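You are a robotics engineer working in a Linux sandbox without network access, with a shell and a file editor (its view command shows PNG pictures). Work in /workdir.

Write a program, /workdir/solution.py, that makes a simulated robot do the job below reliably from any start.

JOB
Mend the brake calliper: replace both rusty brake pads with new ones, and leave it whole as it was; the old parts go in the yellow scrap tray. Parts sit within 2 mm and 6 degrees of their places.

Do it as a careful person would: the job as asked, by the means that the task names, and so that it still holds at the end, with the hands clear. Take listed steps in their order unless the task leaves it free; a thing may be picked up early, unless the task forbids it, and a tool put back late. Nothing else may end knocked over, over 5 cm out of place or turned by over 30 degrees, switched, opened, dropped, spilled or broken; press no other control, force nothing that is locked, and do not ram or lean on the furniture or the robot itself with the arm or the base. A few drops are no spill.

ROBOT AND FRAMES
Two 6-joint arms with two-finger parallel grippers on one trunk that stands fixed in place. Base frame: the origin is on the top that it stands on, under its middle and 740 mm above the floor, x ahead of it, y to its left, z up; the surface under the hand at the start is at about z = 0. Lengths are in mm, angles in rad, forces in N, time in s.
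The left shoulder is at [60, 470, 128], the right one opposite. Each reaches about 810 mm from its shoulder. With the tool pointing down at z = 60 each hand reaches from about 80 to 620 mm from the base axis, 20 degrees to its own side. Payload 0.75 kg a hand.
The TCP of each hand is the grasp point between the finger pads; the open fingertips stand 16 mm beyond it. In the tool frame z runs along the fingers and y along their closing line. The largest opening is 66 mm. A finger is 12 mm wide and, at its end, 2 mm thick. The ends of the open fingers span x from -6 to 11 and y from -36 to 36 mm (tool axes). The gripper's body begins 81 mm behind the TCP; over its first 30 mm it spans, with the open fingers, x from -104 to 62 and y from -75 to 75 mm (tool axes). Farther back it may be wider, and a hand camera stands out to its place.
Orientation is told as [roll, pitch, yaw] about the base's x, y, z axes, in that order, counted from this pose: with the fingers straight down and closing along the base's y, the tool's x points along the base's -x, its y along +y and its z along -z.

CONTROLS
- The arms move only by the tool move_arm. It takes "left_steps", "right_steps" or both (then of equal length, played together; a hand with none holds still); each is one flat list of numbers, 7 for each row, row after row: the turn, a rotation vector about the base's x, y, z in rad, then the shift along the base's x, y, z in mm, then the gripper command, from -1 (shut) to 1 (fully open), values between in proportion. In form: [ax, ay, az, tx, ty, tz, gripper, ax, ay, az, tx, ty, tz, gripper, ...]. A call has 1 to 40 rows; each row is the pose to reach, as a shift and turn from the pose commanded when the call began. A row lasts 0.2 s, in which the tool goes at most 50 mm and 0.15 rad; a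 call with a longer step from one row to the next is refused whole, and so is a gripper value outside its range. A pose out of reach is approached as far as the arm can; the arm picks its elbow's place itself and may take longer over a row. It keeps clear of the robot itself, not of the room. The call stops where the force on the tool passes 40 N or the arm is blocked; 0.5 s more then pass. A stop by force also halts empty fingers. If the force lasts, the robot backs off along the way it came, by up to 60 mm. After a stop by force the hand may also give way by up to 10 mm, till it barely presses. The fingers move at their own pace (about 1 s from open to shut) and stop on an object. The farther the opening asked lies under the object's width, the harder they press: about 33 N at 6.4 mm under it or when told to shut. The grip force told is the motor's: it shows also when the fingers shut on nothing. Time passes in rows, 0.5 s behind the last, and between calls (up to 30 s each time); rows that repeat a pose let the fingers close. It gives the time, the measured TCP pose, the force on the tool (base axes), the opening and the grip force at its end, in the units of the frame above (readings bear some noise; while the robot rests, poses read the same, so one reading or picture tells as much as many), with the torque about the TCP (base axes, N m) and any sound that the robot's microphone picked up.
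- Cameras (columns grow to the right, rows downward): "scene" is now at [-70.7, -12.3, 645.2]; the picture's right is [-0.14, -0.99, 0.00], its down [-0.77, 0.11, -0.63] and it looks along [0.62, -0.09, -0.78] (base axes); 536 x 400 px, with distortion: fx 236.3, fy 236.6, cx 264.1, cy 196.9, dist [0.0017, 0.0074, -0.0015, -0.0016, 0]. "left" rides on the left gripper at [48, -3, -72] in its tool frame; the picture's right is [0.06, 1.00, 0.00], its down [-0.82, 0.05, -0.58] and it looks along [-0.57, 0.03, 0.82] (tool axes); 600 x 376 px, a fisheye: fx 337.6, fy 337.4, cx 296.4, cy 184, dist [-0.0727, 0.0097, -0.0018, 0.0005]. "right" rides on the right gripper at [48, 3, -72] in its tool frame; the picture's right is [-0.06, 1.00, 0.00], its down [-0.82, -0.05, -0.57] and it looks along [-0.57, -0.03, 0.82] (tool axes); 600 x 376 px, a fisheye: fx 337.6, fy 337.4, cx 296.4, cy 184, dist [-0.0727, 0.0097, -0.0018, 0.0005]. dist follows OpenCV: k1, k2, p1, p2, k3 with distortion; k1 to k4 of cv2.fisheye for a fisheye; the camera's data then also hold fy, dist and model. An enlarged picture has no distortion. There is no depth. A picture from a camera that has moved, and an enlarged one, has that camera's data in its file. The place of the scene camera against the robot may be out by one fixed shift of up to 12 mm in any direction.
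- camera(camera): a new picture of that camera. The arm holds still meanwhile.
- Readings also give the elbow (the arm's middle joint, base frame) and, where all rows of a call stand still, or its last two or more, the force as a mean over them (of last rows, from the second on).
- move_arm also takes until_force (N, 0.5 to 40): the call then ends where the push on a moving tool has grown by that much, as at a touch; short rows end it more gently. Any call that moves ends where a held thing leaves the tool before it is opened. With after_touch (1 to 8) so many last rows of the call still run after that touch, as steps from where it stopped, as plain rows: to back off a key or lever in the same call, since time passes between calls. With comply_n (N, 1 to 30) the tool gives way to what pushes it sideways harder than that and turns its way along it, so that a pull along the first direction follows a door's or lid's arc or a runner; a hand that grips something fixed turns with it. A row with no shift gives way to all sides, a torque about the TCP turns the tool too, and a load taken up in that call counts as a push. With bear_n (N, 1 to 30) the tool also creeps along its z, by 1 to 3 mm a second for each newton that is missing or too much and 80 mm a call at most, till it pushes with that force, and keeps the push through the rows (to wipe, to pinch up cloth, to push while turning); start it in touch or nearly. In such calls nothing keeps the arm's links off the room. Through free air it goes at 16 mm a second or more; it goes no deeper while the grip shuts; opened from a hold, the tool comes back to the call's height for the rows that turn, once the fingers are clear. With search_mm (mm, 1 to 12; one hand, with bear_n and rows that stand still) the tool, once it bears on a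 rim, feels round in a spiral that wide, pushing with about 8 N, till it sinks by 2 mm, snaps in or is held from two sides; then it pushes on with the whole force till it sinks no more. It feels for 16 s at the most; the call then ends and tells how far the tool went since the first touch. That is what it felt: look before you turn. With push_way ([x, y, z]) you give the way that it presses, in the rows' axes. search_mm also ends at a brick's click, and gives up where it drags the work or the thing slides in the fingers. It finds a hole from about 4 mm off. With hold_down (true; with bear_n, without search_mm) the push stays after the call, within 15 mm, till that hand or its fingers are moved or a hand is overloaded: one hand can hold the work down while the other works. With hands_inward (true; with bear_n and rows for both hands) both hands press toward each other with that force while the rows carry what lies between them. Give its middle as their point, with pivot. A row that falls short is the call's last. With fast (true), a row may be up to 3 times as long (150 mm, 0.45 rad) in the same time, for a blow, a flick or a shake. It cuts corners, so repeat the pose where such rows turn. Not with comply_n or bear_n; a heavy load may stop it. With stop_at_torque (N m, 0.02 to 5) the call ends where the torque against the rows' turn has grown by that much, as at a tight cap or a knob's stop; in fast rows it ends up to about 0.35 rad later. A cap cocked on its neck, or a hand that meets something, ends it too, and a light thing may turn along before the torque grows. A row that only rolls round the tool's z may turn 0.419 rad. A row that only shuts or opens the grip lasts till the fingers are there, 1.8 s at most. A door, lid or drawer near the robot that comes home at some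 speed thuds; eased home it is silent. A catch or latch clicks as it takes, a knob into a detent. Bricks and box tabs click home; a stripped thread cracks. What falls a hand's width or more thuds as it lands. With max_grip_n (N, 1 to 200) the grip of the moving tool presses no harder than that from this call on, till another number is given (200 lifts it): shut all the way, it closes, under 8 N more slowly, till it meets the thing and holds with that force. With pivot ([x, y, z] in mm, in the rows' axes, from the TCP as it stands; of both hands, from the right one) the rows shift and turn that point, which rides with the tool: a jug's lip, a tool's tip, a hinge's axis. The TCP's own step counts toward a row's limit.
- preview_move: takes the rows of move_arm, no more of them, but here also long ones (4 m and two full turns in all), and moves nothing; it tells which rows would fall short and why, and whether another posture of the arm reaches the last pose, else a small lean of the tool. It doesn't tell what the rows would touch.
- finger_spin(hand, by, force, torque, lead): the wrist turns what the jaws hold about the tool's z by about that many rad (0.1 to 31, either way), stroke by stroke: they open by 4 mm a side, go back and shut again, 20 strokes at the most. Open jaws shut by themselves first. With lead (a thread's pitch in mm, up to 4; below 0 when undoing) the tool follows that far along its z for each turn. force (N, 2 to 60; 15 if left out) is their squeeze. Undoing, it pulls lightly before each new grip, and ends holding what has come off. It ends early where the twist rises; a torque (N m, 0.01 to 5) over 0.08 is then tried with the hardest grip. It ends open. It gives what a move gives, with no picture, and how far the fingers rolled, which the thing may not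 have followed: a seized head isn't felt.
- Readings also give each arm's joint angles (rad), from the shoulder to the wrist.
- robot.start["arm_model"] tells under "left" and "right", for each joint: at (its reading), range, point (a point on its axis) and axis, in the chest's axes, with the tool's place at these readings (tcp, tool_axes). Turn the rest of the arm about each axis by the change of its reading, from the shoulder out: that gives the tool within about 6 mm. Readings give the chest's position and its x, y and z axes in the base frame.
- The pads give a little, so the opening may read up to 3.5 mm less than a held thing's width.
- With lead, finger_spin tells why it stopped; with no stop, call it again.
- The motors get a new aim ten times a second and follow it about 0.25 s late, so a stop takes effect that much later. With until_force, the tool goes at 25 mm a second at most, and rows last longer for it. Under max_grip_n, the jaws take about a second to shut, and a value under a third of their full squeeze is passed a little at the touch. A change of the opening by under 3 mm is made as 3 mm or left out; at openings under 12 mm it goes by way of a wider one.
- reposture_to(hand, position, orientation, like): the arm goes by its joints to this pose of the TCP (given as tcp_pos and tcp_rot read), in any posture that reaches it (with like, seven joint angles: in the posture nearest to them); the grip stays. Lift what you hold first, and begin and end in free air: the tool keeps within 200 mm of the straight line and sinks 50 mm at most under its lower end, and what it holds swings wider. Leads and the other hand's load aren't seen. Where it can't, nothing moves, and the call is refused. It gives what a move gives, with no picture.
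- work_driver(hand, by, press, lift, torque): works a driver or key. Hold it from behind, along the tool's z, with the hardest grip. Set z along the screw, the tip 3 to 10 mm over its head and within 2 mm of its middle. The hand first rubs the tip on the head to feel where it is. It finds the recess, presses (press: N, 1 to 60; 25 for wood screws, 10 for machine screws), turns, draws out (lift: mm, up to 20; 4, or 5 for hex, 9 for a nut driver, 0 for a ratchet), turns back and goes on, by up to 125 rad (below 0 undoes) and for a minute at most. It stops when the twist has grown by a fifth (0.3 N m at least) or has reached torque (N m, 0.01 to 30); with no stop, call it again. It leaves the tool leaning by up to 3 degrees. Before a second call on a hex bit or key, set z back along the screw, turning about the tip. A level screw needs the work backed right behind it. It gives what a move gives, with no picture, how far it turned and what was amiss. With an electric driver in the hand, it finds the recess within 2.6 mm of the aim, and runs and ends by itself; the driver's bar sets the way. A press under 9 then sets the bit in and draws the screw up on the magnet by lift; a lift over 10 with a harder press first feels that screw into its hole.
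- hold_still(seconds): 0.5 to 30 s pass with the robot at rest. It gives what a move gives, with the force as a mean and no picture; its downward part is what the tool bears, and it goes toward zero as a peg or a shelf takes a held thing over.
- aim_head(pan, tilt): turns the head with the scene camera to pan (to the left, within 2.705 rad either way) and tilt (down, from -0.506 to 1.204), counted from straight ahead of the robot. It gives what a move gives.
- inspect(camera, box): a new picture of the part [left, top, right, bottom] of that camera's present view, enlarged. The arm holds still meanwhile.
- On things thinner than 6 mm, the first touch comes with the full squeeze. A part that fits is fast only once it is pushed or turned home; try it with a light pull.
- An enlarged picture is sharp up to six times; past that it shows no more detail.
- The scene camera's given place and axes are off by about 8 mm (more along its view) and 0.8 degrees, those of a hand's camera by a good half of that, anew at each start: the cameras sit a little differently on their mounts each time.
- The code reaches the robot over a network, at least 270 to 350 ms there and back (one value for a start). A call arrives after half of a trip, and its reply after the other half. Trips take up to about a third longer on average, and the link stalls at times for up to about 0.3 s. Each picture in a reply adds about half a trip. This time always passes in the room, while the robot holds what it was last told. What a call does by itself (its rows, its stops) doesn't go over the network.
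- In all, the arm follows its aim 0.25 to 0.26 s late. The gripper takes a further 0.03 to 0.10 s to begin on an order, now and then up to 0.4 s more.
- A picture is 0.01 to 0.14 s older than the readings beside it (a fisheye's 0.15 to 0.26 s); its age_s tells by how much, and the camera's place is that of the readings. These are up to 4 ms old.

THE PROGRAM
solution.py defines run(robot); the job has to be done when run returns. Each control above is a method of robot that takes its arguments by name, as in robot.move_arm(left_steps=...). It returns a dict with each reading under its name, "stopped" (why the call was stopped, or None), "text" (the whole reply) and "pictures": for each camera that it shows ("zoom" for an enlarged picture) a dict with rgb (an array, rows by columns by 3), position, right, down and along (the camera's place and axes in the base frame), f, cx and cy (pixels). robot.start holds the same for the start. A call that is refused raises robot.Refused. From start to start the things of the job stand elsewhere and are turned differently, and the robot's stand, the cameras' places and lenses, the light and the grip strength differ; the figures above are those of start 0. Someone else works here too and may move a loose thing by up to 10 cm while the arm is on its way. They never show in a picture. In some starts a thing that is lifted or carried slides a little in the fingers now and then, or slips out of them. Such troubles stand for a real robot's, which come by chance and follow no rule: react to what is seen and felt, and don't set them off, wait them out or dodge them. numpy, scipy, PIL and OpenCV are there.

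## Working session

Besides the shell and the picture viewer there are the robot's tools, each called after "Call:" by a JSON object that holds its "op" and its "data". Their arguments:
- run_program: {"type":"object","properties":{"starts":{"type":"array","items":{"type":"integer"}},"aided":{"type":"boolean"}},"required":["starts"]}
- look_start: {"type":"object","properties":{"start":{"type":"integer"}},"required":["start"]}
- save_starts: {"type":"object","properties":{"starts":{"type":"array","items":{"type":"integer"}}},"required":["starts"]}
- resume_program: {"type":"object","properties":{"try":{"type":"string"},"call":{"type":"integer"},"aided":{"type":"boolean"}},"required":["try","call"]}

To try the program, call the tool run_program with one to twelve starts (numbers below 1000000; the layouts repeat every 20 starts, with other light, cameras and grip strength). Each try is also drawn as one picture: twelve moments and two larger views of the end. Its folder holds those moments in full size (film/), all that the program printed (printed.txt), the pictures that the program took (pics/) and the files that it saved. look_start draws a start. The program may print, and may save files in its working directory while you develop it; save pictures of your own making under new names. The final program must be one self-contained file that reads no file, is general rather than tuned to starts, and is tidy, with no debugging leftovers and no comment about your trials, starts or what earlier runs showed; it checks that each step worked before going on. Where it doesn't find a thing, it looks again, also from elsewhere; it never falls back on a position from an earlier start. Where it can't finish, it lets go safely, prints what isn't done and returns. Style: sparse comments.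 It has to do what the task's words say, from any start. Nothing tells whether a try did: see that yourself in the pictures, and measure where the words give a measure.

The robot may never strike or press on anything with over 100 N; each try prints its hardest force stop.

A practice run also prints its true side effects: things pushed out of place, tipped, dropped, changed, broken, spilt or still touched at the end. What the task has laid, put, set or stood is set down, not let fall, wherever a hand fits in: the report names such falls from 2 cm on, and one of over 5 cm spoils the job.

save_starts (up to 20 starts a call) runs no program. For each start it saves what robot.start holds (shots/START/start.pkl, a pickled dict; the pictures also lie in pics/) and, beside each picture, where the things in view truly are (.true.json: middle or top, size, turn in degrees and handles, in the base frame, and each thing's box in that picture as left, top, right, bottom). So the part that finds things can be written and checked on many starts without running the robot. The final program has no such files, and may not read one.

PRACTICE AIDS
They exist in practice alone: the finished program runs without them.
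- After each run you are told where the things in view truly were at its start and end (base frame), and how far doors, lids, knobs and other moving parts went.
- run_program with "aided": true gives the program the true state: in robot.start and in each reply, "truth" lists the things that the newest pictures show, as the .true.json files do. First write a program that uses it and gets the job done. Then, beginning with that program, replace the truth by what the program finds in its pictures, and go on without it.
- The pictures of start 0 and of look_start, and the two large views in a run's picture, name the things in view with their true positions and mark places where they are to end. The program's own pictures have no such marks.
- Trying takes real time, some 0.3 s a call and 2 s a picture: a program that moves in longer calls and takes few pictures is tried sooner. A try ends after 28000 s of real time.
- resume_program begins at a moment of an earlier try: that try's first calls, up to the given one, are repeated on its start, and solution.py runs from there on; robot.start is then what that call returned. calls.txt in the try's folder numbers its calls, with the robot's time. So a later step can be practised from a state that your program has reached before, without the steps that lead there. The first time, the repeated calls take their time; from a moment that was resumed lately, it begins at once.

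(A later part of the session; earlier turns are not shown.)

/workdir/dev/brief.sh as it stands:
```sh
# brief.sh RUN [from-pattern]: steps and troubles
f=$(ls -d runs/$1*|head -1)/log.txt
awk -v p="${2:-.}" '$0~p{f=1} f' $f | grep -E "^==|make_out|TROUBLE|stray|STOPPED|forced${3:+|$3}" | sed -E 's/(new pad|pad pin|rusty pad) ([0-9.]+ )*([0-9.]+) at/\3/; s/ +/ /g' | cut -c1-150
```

Call:
{"op": "run_program", "data": {"starts": [184,185,186,187,188,189,190,191,192,193,194,195]}}

```text
start 184: the program ran to its end; ended at 498 s after 337 calls; force stops 0; side effects: none; picture: runs/039_start184/film.png
truly, at the start (base frame, mm): new brake pad middle [296.0, -165.0, 31.0], turned 53.0 degrees; new brake pad middle [268.0, -203.0, 31.0], turned -127.0 degrees; pad pin middle [245.0, 23.0, 81.0], turned -90.0 degrees; rusty brake pad middle [245.0, 36.0, 66.0], turned 90.0 degrees; rusty brake pad middle [245.0, 24.0, 66.0], turned -90.0 degrees; yellow scrap tray top [225.0, 250.0, 4.0], turned -90.0 degrees; pad stand middle [282.0, -184.0, 10.0], turned -127.0 degrees; leaflet middle [501.0, -139.0, 133.0], turned -82.0 degrees; pin rest middle [175.0, -156.0, 7.0], turned -90.0 degrees; scrap tray middle [225.0, 250.0, 14.0], turned -90.0 degrees; slide guide middle [323.0, -500.0, 9.0], turned 0.0 degrees; roller weight middle [254.0, -516.0, 16.0], turned -180.0 degrees; roller weight middle [196.0, -516.0, 16.0], turned 0.0 degrees
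truly, at the end (base frame, mm): new brake pad middle [246.0, 36.0, 65.0], turned 90.0 degrees; new brake pad middle [245.0, 24.0, 66.0], turned -90.0 degrees; pad pin middle [245.0, 23.0, 81.0], turned -37.0 degrees; rusty brake pad middle [226.0, 283.0, 8.0], turned 116.0 degrees; rusty brake pad middle [227.0, 211.0, 8.0], turned -103.0 degrees; yellow scrap tray top [225.0, 250.0, 4.0], turned -90.0 degrees; roller weight middle [196.0, -516.0, 16.0], turned 0.0 degrees; roller weight middle [254.0, -516.0, 16.0], turned -180.0 degrees; slide guide middle [323.0, -500.0, 9.0], turned 0.0 degrees; roller weight middle [196.0, -560.0, 16.0], turned 0.0 degrees; roller weight middle [254.0, -560.0, 16.0], turned -180.0 degrees; roller board middle [225.0, -560.0, 4.0], turned -90.0 degrees; slide guide middle [323.0, -550.0, 9.0], turned 0.0 degrees; scrap tray middle [225.0, 250.0, 14.0], turned -90.0 degrees; roller weight middle [196.0, -604.0, 16.0], turned 0.0 degrees; roller weight middle [254.0, -604.0, 16.0], turned -180.0 degrees
Done.
calls 337 pictures 101

start 185: the program ran to its end; ended at 440 s after 312 calls; force stops 0; side effects: none; picture: runs/039_start185/film.png
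truly, at the start (base frame, mm): new brake pad middle [232.0, -201.0, 31.0], turned 109.0 degrees; new brake pad middle [248.0, -246.0, 31.0], turned -71.0 degrees; pad pin middle [195.0, -77.0, 81.0], turned -90.0 degrees; rusty brake pad middle [195.0, -64.0, 66.0], turned 90.0 degrees; rusty brake pad middle [195.0, -76.0, 66.0], turned -90.0 degrees; yellow scrap tray top [175.0, 150.0, 4.0], turned -90.0 degrees; leaflet middle [414.0, -217.0, 133.0], turned -94.0 degrees; pad stand middle [240.0, -224.0, 10.0], turned -71.0 degrees; spring bolt middle [225.0, 635.0, 15.0], turned -90.0 degrees; spring bolt middle [185.0, 635.0, 15.0], turned -90.0 degrees; slide guide middle [273.0, -600.0, 9.0], turned 0.0 degrees; bolt block middle [165.0, 635.0, 8.0], turned -90.0 degrees; pin rest middle [125.0, -256.0, 7.0], turned -90.0 degrees; steel plate middle [260.0, 745.0, 13.0], turned -90.0 degrees; slide guide middle [273.0, -650.0, 9.0], turned 0.0 degrees; roller weight middle [204.0, -616.0, 16.0], turned -180.0 degrees
truly, at the end (base frame, mm): new brake pad middle [195.0, -64.0, 66.0], turned 90.0 degrees; new brake pad middle [195.0, -76.0, 66.0], turned -90.0 degrees; pad pin middle [195.0, -77.0, 81.0], turned -48.0 degrees; rusty brake pad middle [174.0, 179.0, 8.0], turned 126.0 degrees; rusty brake pad middle [172.0, 115.0, 8.0], turned -74.0 degrees; yellow scrap tray top [175.0, 150.0, 4.0], turned -90.0 degrees; slide guide middle [273.0, -600.0, 9.0], turned 0.0 degrees; roller weight middle [204.0, -616.0, 16.0], turned -180.0 degrees; pad stand middle [241.0, -225.0, 10.0], turned -71.0 degrees; pin rest middle [126.0, -254.0, 7.0], turned -90.0 degrees; roller weight middle [146.0, -616.0, 16.0], turned 0.0 degrees; bolt block middle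 [165.0, 635.0, 8.0], turned -90.0 degrees; leaflet middle [414.0, -217.0, 133.0], turned -94.0 degrees; slide guide middle [273.0, -650.0, 9.0], turned 0.0 degrees; roller weight middle [204.0, -660.0, 16.0], turned -180.0 degrees; roller weight middle [146.0, -660.0, 16.0], turned 0.0 degrees
Done.
calls 312 pictures 98

start 186: the program ran to its end; ended at 500 s after 336 calls; force stops 0; side effects: none; picture: runs/039_start186/film.png
truly, at the start (base frame, mm): new brake pad middle [338.0, -129.0, 31.0], turned 69.0 degrees; new brake pad middle [321.0, -174.0, 31.0], turned -111.0 degrees; pad pin middle [295.0, 23.0, 81.0], turned -90.0 degrees; rusty brake pad middle [295.0, 36.0, 66.0], turned 90.0 degrees; rusty brake pad middle [295.0, 24.0, 66.0], turned -90.0 degrees; yellow scrap tray top [275.0, 250.0, 4.0], turned -90.0 degrees; pad stand middle [330.0, -151.0, 10.0], turned -111.0 degrees; leaflet middle [525.0, -85.0, 133.0], turned -91.0 degrees; scrap tray middle [275.0, 250.0, 14.0], turned -90.0 degrees; pin rest middle [225.0, -156.0, 7.0], turned -90.0 degrees
truly, at the end (base frame, mm): new brake pad middle [296.0, 36.0, 65.0], turned 90.0 degrees; new brake pad middle [295.0, 24.0, 66.0], turned -90.0 degrees; pad pin middle [295.0, 23.0, 81.0], turned 180.0 degrees; rusty brake pad middle [274.0, 282.0, 8.0], turned 93.0 degrees; rusty brake pad middle [276.0, 212.0, 8.0], turned -168.0 degrees; yellow scrap tray top [275.0, 250.0, 4.0], turned -90.0 degrees; roller weight middle [247.0, -516.0, 16.0], turned 0.0 degrees; roller weight middle [304.0, -516.0, 16.0], turned -180.0 degrees; roller weight middle [247.0, -560.0, 16.0], turned 0.0 degrees; roller weight middle [304.0, -560.0, 16.0], turned -180.0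 degrees; roller board middle [275.0, -560.0, 4.0], turned -90.0 degrees; slide guide middle [374.0, -500.0, 9.0], turned 0.0 degrees; roller weight middle [247.0, -604.0, 16.0], turned 0.0 degrees; scrap tray middle [275.0, 250.0, 14.0], turned -90.0 degrees; roller weight middle [304.0, -604.0, 16.0], turned -180.0 degrees; slide guide middle [374.0, -550.0, 9.0], turned 0.0 degrees
Done.
calls 336 pictures 102

start 187: the program ran to its end; ended at 504 s after 343 calls; force stops 0; side effects: none; picture: runs/039_start187/film.png
truly, at the start (base frame, mm): new brake pad middle [331.0, -221.0, 31.0], turned 93.0 degrees; new brake pad middle [333.0, -268.0, 31.0], turned -87.0 degrees; pad pin middle [295.0, -27.0, 81.0], turned -90.0 degrees; rusty brake pad middle [295.0, -14.0, 66.0], turned 90.0 degrees; rusty brake pad middle [295.0, -26.0, 66.0], turned -90.0 degrees; yellow scrap tray top [275.0, 200.0, 4.0], turned -90.0 degrees; pad stand middle [332.0, -244.0, 10.0], turned -87.0 degrees; pin rest middle [225.0, -206.0, 7.0], turned -90.0 degrees; scrap tray middle [275.0, 200.0, 14.0], turned -90.0 degrees; leaflet middle [533.0, -109.0, 133.0], turned -96.0 degrees; slide guide middle [374.0, -550.0, 9.0], turned 0.0 degrees; roller weight middle [304.0, -566.0, 16.0], turned -180.0 degrees
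truly, at the end (base frame, mm): new brake pad middle [295.0, -14.0, 66.0], turned 90.0 degrees; new brake pad middle [295.0, -26.0, 66.0], turned -90.0 degrees; pad pin middle [295.0, -27.0, 81.0], turned -56.0 degrees; rusty brake pad middle [275.0, 240.0, 8.0], turned 90.0 degrees; rusty brake pad middle [275.0, 167.0, 8.0], turned -95.0 degrees; yellow scrap tray top [275.0, 200.0, 4.0], turned -90.0 degrees; roller weight middle [247.0, -566.0, 16.0], turned 0.0 degrees; roller weight middle [304.0, -566.0, 16.0], turned -180.0 degrees; roller weight middle [247.0, -610.0, 16.0], turned 0.0 degrees; slide guide middle [374.0, -550.0, 9.0], turned 0.0 degrees; roller weight middle [304.0, -610.0, 16.0], turned -180.0 degrees; roller board middle [275.0, -610.0, 4.0], turned -90.0 degrees; pad stand middle [332.0, -245.0, 10.0], turned -87.0 degrees; scrap tray middle [275.0, 200.0, 14.0], turned -90.0 degrees; slide guide middle [374.0, -600.0, 9.0], turned 0.0 degrees; roller weight middle [247.0, -654.0, 16.0], turned 0.0 degrees
   STOPPED 132 move_arm stopped in row 7 (left hand): the held thing left the tool; the commanded pose is now the measured one
   TROUBLE 132 stopped in row 7 (left hand): the held thing left the tool; the commanded pose is now the measured one 
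Done.
calls 343 pictures 101

start 188: the program ran to its end; ended at 584 s after 363 calls; force stops 0; side effects: none; picture: runs/039_start188/film.png
truly, at the start (base frame, mm): new brake pad middle [333.0, -120.0, 31.0], turned 126.0 degrees; new brake pad middle [361.0, -159.0, 31.0], turned -54.0 degrees; pad pin middle [295.0, 23.0, 81.0], turned -90.0 degrees; rusty brake pad middle [295.0, 36.0, 66.0], turned 90.0 degrees; rusty brake pad middle [295.0, 24.0, 66.0], turned -90.0 degrees; yellow scrap tray top [275.0, 250.0, 4.0], turned -90.0 degrees; pad stand middle [347.0, -139.0, 10.0], turned -54.0 degrees; scrap tray middle [275.0, 250.0, 14.0], turned -90.0 degrees; pin rest middle [225.0, -156.0, 7.0], turned -90.0 degrees; leaflet middle [558.0, -65.0, 133.0], turned -92.0 degrees
truly, at the end (base frame, mm): new brake pad middle [294.0, 36.0, 66.0], turned 90.0 degrees; new brake pad middle [294.0, 24.0, 66.0], turned -90.0 degrees; pad pin middle [295.0, 23.0, 81.0], turned -97.0 degrees; rusty brake pad middle [272.0, 278.0, 8.0], turned 74.0 degrees; rusty brake pad middle [275.0, 205.0, 8.0], turned 63.0 degrees; yellow scrap tray top [275.0, 250.0, 4.0], turned -90.0 degrees; roller weight middle [246.0, -516.0, 16.0], turned 0.0 degrees; roller weight middle [304.0, -516.0, 16.0], turned -180.0 degrees; roller weight middle [246.0, -560.0, 16.0], turned 0.0 degrees; roller weight middle [304.0, -560.0, 16.0], turned -180.0 degrees; roller board middle [275.0, -560.0, 4.0], turned -90.0 degrees; slide guide middle [373.0, -500.0, 9.0], turned 0.0 degrees; scrap tray middle [275.0, 250.0, 14.0], turned -90.0 degrees; roller weight middle [246.0, -604.0, 16.0], turned 0.0 degrees; roller weight middle [304.0, -604.0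, 16.0], turned -180.0 degrees; slide guide middle [373.0, -550.0, 9.0], turned 0.0 degrees
   STOPPED 109 move_arm stopped in row 5 (left hand): the held thing left the tool; the commanded pose is now the measured one
   TROUBLE 109 stopped in row 5 (left hand): the held thing left the tool; the commanded pose is now the measured one 
Done.
calls 363 pictures 107

start 189: the program ran to its end; ended at 577 s after 388 calls; force stops 0; side effects: none; picture: runs/039_start189/film.png
truly, at the start (base frame, mm): new brake pad middle [290.0, -73.0, 31.0], turned 91.0 degrees; new brake pad middle [292.0, -121.0, 31.0], turned -89.0 degrees; pad pin middle [245.0, 73.0, 81.0], turned -90.0 degrees; rusty brake pad middle [245.0, 86.0, 66.0], turned 90.0 degrees; rusty brake pad middle [245.0, 74.0, 66.0], turned -90.0 degrees; yellow scrap tray top [225.0, 300.0, 4.0], turned -90.0 degrees; leaflet middle [467.0, -115.0, 133.0], turned -84.0 degrees; pad stand middle [291.0, -97.0, 10.0], turned -89.0 degrees; scrap tray middle [225.0, 300.0, 14.0], turned -90.0 degrees; pin rest middle [175.0, -106.0, 7.0], turned -90.0 degrees; slide guide middle [323.0, -450.0, 9.0], turned 0.0 degrees
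truly, at the end (base frame, mm): new brake pad middle [245.0, 86.0, 66.0], turned 90.0 degrees; new brake pad middle [244.0, 74.0, 66.0], turned -90.0 degrees; pad pin middle [245.0, 73.0, 81.0], turned -9.0 degrees; rusty brake pad middle [222.0, 337.0, 8.0], turned 27.0 degrees; rusty brake pad middle [223.0, 265.0, 8.0], turned -48.0 degrees; yellow scrap tray top [225.0, 300.0, 4.0], turned -90.0 degrees; roller weight middle [254.0, -466.0, 16.0], turned -180.0 degrees; roller weight middle [196.0, -466.0, 16.0], turned 0.0 degrees; roller weight middle [254.0, -510.0, 16.0], turned -180.0 degrees; roller weight middle [196.0, -510.0, 16.0], turned 0.0 degrees; slide guide middle [323.0, -450.0, 9.0], turned 0.0 degrees; roller board middle [225.0, -510.0, 4.0], turned -90.0 degrees; scrap tray middle [225.0, 300.0, 14.0], turned -90.0 degrees; slide guide middle [323.0, -500.0, 9.0], turned 0.0 degrees; roller weight middle [254.0, -554.0, 16.0], turned -180.0 degrees; roller weight middle [196.0, -554.0, 16.0], turned 0.0 degrees
   STOPPED 140 move_arm stopped in row 6 (left hand): the held thing left the tool; the commanded pose is now the measured one
   TROUBLE 140 stopped in row 6 (left hand): the held thing left the tool; the commanded pose is now the measured one 
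Done.
calls 388 pictures 113

start 190: the program ran to its end; ended at 466 s after 344 calls; force stops 0; side effects: none; picture: runs/039_start190/film.png
truly, at the start (base frame, mm): new brake pad middle [200.0, -274.0, 31.0], turned 83.0 degrees; new brake pad middle [194.0, -321.0, 31.0], turned -97.0 degrees; pad pin middle [195.0, -77.0, 81.0], turned -90.0 degrees; rusty brake pad middle [195.0, -64.0, 66.0], turned 90.0 degrees; rusty brake pad middle [195.0, -76.0, 66.0], turned -90.0 degrees; yellow scrap tray top [175.0, 150.0, 4.0], turned -90.0 degrees; spring bolt middle [225.0, 635.0, 15.0], turned -90.0 degrees; spring bolt middle [185.0, 635.0, 15.0], turned -90.0 degrees; spring bolt middle [145.0, 635.0, 15.0], turned -90.0 degrees; bolt block middle [165.0, 635.0, 8.0], turned -90.0 degrees; pad stand middle [197.0, -298.0, 10.0], turned -97.0 degrees; spring bolt middle [105.0, 635.0, 15.0], turned -90.0 degrees; slide guide middle [273.0, -600.0, 9.0], turned 0.0 degrees; roller weight middle [204.0, -616.0, 16.0], turned -180.0 degrees; steel plate middle [260.0, 745.0, 13.0], turned -90.0 degrees; plate rest middle [260.0, 745.0, 6.0], turned -90.0 degrees
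truly, at the end (base frame, mm): new brake pad middle [195.0, -64.0, 66.0], turned 90.0 degrees; new brake pad middle [195.0, -76.0, 66.0], turned -90.0 degrees; pad pin middle [195.0, -77.0, 81.0], turned -135.0 degrees; rusty brake pad middle [173.0, 178.0, 8.0], turned 138.0 degrees; rusty brake pad middle [172.0, 114.0, 8.0], turned -68.0 degrees; yellow scrap tray top [175.0, 150.0, 4.0], turned -90.0 degrees; pad stand middle [197.0, -299.0, 10.0], turned -97.0 degrees; slide guide middle [273.0, -600.0, 9.0], turned 0.0 degrees; roller weight middle [204.0, -616.0, 16.0], turned -180.0 degrees; roller weight middle [146.0, -616.0, 16.0], turned 0.0 degrees; pin rest middle [124.0, -256.0, 7.0], turned -90.0 degrees; bolt block middle [165.0, 635.0, 8.0], turned -90.0 degrees; roller weight middle [204.0, -660.0, 16.0], turned -180.0 degrees; slide guide middle [273.0, -650.0, 9.0], turned 0.0 degrees; roller weight middle [146.0, -660.0, 16.0], turned 0.0 degrees; roller board middle [175.0, -660.0, 4.0], turned -90.0 degrees
Done.
calls 344 pictures 101

start 191: the program ran to its end; ended at 568 s after 381 calls; force stops 0; side effects: none; picture: runs/039_start191/film.png
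truly, at the start (base frame, mm): new brake pad middle [368.0, -190.0, 31.0], turned 98.0 degrees; new brake pad middle [374.0, -237.0, 31.0], turned -82.0 degrees; pad pin middle [345.0, 23.0, 81.0], turned -90.0 degrees; rusty brake pad middle [345.0, 36.0, 66.0], turned 90.0 degrees; rusty brake pad middle [345.0, 24.0, 66.0], turned -90.0 degrees; yellow scrap tray top [325.0, 250.0, 4.0], turned -90.0 degrees; pin rest middle [275.0, -156.0, 7.0], turned -90.0 degrees; pad stand middle [371.0, -214.0, 10.0], turned -82.0 degrees; scrap tray middle [325.0, 250.0, 14.0], turned -90.0 degrees; leaflet middle [568.0, -98.0, 133.0], turned -89.0 degrees
truly, at the end (base frame, mm): new brake pad middle [345.0, 36.0, 65.0], turned 90.0 degrees; new brake pad middle [345.0, 24.0, 66.0], turned -90.0 degrees; pad pin middle [345.0, 22.0, 81.0], turned -4.0 degrees; rusty brake pad middle [325.0, 282.0, 8.0], turned 85.0 degrees; rusty brake pad middle [324.0, 211.0, 8.0], turned 122.0 degrees; yellow scrap tray top [325.0, 250.0, 4.0], turned -90.0 degrees; roller weight middle [297.0, -516.0, 16.0], turned 0.0 degrees; roller weight middle [297.0, -560.0, 16.0], turned 0.0 degrees; roller weight middle [354.0, -516.0, 16.0], turned -180.0 degrees; roller board middle [325.0, -560.0, 4.0], turned -90.0 degrees; roller weight middle [354.0, -560.0, 16.0], turned -180.0 degrees; roller weight middle [297.0, -604.0, 16.0], turned 0.0 degrees; scrap tray middle [325.0, 250.0, 14.0], turned -90.0 degrees; slide guide middle [424.0, -500.0, 9.0], turned 0.0 degrees; roller weight middle [354.0, -604.0, 16.0], turned -180.0 degrees; slide guide middle [424.0, -550.0, 9.0], turned 0.0 degrees
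Done.
calls 381 pictures 110

start 192: the program ran to its end; ended at 479 s after 334 calls; force stops 0; side effects: none; picture: runs/039_start192/film.png
truly, at the start (base frame, mm): new brake pad middle [370.0, -291.0, 31.0], turned 81.0 degrees; new brake pad middle [362.0, -338.0, 31.0], turned -99.0 degrees; pad pin middle [345.0, -77.0, 81.0], turned -90.0 degrees; rusty brake pad middle [345.0, -64.0, 66.0], turned 90.0 degrees; rusty brake pad middle [345.0, -76.0, 66.0], turned -90.0 degrees; yellow scrap tray top [325.0, 150.0, 4.0], turned -90.0 degrees; pad stand middle [366.0, -314.0, 10.0], turned -99.0 degrees; pin rest middle [275.0, -256.0, 7.0], turned -90.0 degrees; scrap tray middle [325.0, 150.0, 14.0], turned -90.0 degrees; leaflet middle [590.0, -93.0, 133.0], turned -84.0 degrees
truly, at the end (base frame, mm): new brake pad middle [346.0, -64.0, 66.0], turned 90.0 degrees; new brake pad middle [345.0, -76.0, 66.0], turned -90.0 degrees; pad pin middle [345.0, -77.0, 81.0], turned -1.0 degrees; rusty brake pad middle [325.0, 177.0, 8.0], turned 160.0 degrees; rusty brake pad middle [320.0, 110.0, 8.0], turned -65.0 degrees; yellow scrap tray top [325.0, 150.0, 4.0], turned -90.0 degrees; pad stand middle [366.0, -315.0, 10.0], turned -99.0 degrees; pin rest middle [276.0, -256.0, 7.0], turned -90.0 degrees; spring bolt middle [255.0, 635.0, 15.0], turned -90.0 degrees; roller weight middle [296.0, -616.0, 16.0], turned 0.0 degrees; spring bolt middle [295.0, 635.0, 15.0], turned -90.0 degrees; spring bolt middle [335.0, 635.0, 15.0], turned -90.0 degrees; bolt block middle [315.0, 635.0, 8.0], turned -90.0 degrees; roller weight middle [354.0, -616.0, 16.0], turned -180.0 degrees; spring bolt middle [375.0, 635.0, 15.0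], turned -90.0 degrees; roller weight middle [296.0, -660.0, 16.0], turned 0.0 degrees
Done.
calls 334 pictures 106

start 193: the program ran to its end; ended at 497 s after 340 calls; force stops 0; side effects: none; picture: runs/039_start193/film.png
truly, at the start (base frame, mm): new brake pad middle [287.0, -156.0, 31.0], turned 113.0 degrees; new brake pad middle [305.0, -200.0, 31.0], turned -67.0 degrees; pad pin middle [245.0, -27.0, 81.0], turned -90.0 degrees; rusty brake pad middle [245.0, -14.0, 66.0], turned 90.0 degrees; rusty brake pad middle [245.0, -26.0, 66.0], turned -90.0 degrees; yellow scrap tray top [225.0, 200.0, 4.0], turned -90.0 degrees; leaflet middle [501.0, -195.0, 133.0], turned -84.0 degrees; pad stand middle [296.0, -178.0, 10.0], turned -67.0 degrees; scrap tray middle [225.0, 200.0, 14.0], turned -90.0 degrees; pin rest middle [175.0, -206.0, 7.0], turned -90.0 degrees; slide guide middle [323.0, -550.0, 9.0], turned 0.0 degrees; roller weight middle [254.0, -566.0, 16.0], turned -180.0 degrees; roller weight middle [196.0, -566.0, 16.0], turned 0.0 degrees; slide guide middle [323.0, -600.0, 9.0], turned 0.0 degrees; roller weight middle [254.0, -610.0, 16.0], turned -180.0 degrees; roller board middle [225.0, -610.0, 4.0], turned -90.0 degrees
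truly, at the end (base frame, mm): new brake pad middle [245.0, -14.0, 66.0], turned 90.0 degrees; new brake pad middle [245.0, -26.0, 66.0], turned -90.0 degrees; pad pin middle [245.0, -28.0, 81.0], turned -6.0 degrees; rusty brake pad middle [227.0, 240.0, 8.0], turned 91.0 degrees; rusty brake pad middle [224.0, 164.0, 8.0], turned -106.0 degrees; yellow scrap tray top [225.0, 200.0, 4.0], turned -90.0 degrees; roller weight middle [254.0, -566.0, 16.0], turned -180.0 degrees; roller weight middle [196.0, -566.0, 16.0], turned 0.0 degrees; slide guide middle [323.0, -550.0, 9.0], turned 0.0 degrees; roller weight middle [254.0, -610.0, 16.0], turned -180.0 degrees; roller weight middle [196.0, -610.0, 16.0], turned 0.0 degrees; roller board middle [225.0, -610.0, 4.0], turned -90.0 degrees; slide guide middle [323.0, -600.0, 9.0], turned 0.0 degrees; scrap tray middle [225.0, 200.0, 14.0], turned -90.0 degrees; roller weight middle [254.0, -654.0, 16.0], turned -180.0 degrees; roller weight middle [196.0, -654.0, 16.0], turned 0.0 degrees
Done.
calls 340 pictures 106

start 194: the program ran to its end; ended at 504 s after 332 calls; force stops 0; side effects: none; picture: runs/039_start194/film.png
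truly, at the start (base frame, mm): new brake pad middle [286.0, -48.0, 31.0], turned 102.0 degrees; new brake pad middle [296.0, -95.0, 31.0], turned -78.0 degrees; pad pin middle [245.0, 73.0, 81.0], turned -90.0 degrees; rusty brake pad middle [245.0, 86.0, 66.0], turned 90.0 degrees; rusty brake pad middle [245.0, 74.0, 66.0], turned -90.0 degrees; yellow scrap tray top [225.0, 300.0, 4.0], turned -90.0 degrees; leaflet middle [464.0, -40.0, 133.0], turned -95.0 degrees; pad stand middle [291.0, -71.0, 10.0], turned -78.0 degrees; scrap tray middle [225.0, 300.0, 14.0], turned -90.0 degrees; pin rest middle [175.0, -106.0, 7.0], turned -90.0 degrees
truly, at the end (base frame, mm): new brake pad middle [245.0, 86.0, 66.0], turned 90.0 degrees; new brake pad middle [244.0, 74.0, 66.0], turned -90.0 degrees; pad pin middle [245.0, 73.0, 81.0], turned -54.0 degrees; rusty brake pad middle [221.0, 332.0, 8.0], turned 60.0 degrees; rusty brake pad middle [225.0, 262.0, 8.0], turned -3.0 degrees; yellow scrap tray top [225.0, 300.0, 4.0], turned -90.0 degrees; roller weight middle [254.0, -466.0, 16.0], turned -180.0 degrees; roller weight middle [196.0, -466.0, 16.0], turned 0.0 degrees; roller weight middle [254.0, -510.0, 16.0], turned -180.0 degrees; roller weight middle [196.0, -510.0, 16.0], turned 0.0 degrees; slide guide middle [323.0, -450.0, 9.0], turned 0.0 degrees; scrap tray middle [225.0, 300.0, 14.0], turned -90.0 degrees; roller board middle [225.0, -510.0, 4.0], turned -90.0 degrees; slide guide middle [323.0, -500.0, 9.0], turned 0.0 degrees; roller weight middle [254.0, -554.0, 16.0], turned -180.0 degrees; roller weight middle [196.0, -554.0, 16.0], turned 0.0 degrees
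Done.
calls 332 pictures 96

start 195: the program ran to its end; ended at 493 s after 337 calls; force stops 0; side effects: none; picture: runs/039_start195/film.png
truly, at the start (base frame, mm): new brake pad middle [309.0, -131.0, 31.0], turned 129.0 degrees; new brake pad middle [339.0, -168.0, 31.0], turned -51.0 degrees; pad pin middle [245.0, 73.0, 81.0], turned -90.0 degrees; rusty brake pad middle [245.0, 86.0, 66.0], turned 90.0 degrees; rusty brake pad middle [245.0, 74.0, 66.0], turned -90.0 degrees; yellow scrap tray top [225.0, 300.0, 4.0], turned -90.0 degrees; leaflet middle [506.0, -67.0, 133.0], turned -94.0 degrees; pad stand middle [324.0, -149.0, 10.0], turned -51.0 degrees; scrap tray middle [225.0, 300.0, 14.0], turned -90.0 degrees; pin rest middle [175.0, -106.0, 7.0], turned -90.0 degrees; slide guide middle [324.0, -450.0, 9.0], turned 0.0 degrees; roller weight middle [254.0, -466.0, 16.0], turned -180.0 degrees
truly, at the end (base frame, mm): new brake pad middle [244.0, 86.0, 66.0], turned 90.0 degrees; new brake pad middle [245.0, 74.0, 66.0], turned -90.0 degrees; pad pin middle [245.0, 72.0, 81.0], turned -169.0 degrees; rusty brake pad middle [224.0, 328.0, 8.0], turned 85.0 degrees; rusty brake pad middle [225.0, 261.0, 8.0], turned 86.0 degrees; yellow scrap tray top [225.0, 300.0, 4.0], turned -90.0 degrees; roller weight middle [254.0, -466.0, 16.0], turned -180.0 degrees; roller weight middle [197.0, -466.0, 16.0], turned 0.0 degrees; roller weight middle [254.0, -510.0, 16.0], turned -180.0 degrees; roller weight middle [197.0, -510.0, 16.0], turned 0.0 degrees; slide guide middle [324.0, -450.0, 9.0], turned 0.0 degrees; roller board middle [225.0, -510.0, 4.0], turned -90.0 degrees; scrap tray middle [225.0, 300.0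, 14.0], turned -90.0 degrees; slide guide middle [324.0, -500.0, 9.0], turned 0.0 degrees; roller weight middle [254.0, -554.0, 16.0], turned -180.0 degrees; roller weight middle [197.0, -554.0, 16.0], turned 0.0 degrees
   TROUBLE 296 the pin does not enter its hole 
Done.
calls 337 pictures 98
```

```bash
cd /workdir && for s in 187 188 189 195; do echo "#### $s"; bash dev/brief.sh 039_start$s; done
```

```text
#### 187
== remove_pin 12
== scrap 72
== lay 99
 111 make_out left rusty pad [274.3 222.2 0. ] True [274.3 215.6 0.2] [ 3.6 112.1 139.9] scrap tray [0.62, 0.68]
== scrap 111
 STOPPED 132 move_arm stopped in row 7 (left hand): the held thing left the tool; the commanded pose is now the measured one
 TROUBLE 132 stopped in row 7 (left hand): the held thing left the tool; the commanded pose is now the measured one 
== recover 132
== scrap 136
 138 make_out left rusty pad [295.3 -25.9 0. ] True [293.7 -30.1 44.4] [-1.9 5.4 -1.2] calliper [0.8, 0.81]
== lay 162
 175 make_out left rusty pad [275.7 182.2 0. ] True [275.2 193.7 4.4] [89.8 -0.1 -0.7] scrap tray [0.6, 0.81]
== fit_pad 175
== fit_pad 219
== fit_pin 272
== withdraw 341
#### 188
== remove_pin 12
== scrap 82
 STOPPED 109 move_arm stopped in row 5 (left hand): the held thing left the tool; the commanded pose is now the measured one
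 TROUBLE 109 stopped in row 5 (left hand): the held thing left the tool; the commanded pose is now the measured one 
== recover 109
== scrap 113
 115 make_out left rusty pad [295.5 32.2 0. ] False None [0.49, 0.66]
 118 make_out right rusty pad [295.5 32.2 0. ] True [291.5 41.1 41.5] [ -0. 1.7 -179.4] calliper [0.93, 0.93]
== lay 149
 160 make_out left rusty pad [266.9 259.8 0. ] True [265.1 250.4 5.6] [ -0.4 127.9 126.3] scrap tray [0.55, 0.75]
== scrap 160
== lay 197
 208 make_out left rusty pad [270.1 220.8 0. ] True [268. 229. 4.7] [89.6 0.3 0.8] scrap tray [0.67, 0.67]
== fit_pad 208
== fit_pad 251
== fit_pin 296
== withdraw 361
#### 189
== remove_pin 12
== scrap 80
== lay 107
 118 make_out left rusty pad [226.8 313.8 0. ] True [222.4 310.4 2.9] [ 0.9 -126.2 -126.3] scrap tray [0.54, 0.67]
== scrap 118
 STOPPED 140 move_arm stopped in row 6 (left hand): the held thing left the tool; the commanded pose is now the measured one
 TROUBLE 140 stopped in row 6 (left hand): the held thing left the tool; the commanded pose is now the measured one 
== recover 140
== scrap 144
 146 make_out left rusty pad [249. 71.4 0. ] True [248.3 68. 41.5] [-2.2 0.4 -0.3] calliper [0.81, 0.81]
== lay 168
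 180 make_out left rusty pad [221.5 279.7 0. ] True [218.5 290.8 2.9] [89.9 0.4 -0.3] scrap tray [0.61, 0.61]
== fit_pad 180
== fit_pad 223
== fit_pin 270
== push_pin 340
== push_pin 362
== withdraw 386
#### 195
== remove_pin 12
== scrap 65
== lay 94
 106 make_out left rusty pad [224.6 308.1 0. ] True [222.8 297.9 5. ] [ 0.1 -128.4 -126.1] scrap tray [0.6, 0.75]
== scrap 106
== lay 133
 147 make_out left rusty pad [224.6 272.6 0. ] True [222.8 282.1 4.6] [89.2 -0. -0.6] scrap tray [0.64, 0.64]
== fit_pad 147
== fit_pad 188
== fit_pin 237
 TROUBLE 296 the pin does not enter its hole 
== recover 296
== fit_pin 299
== withdraw 335
```

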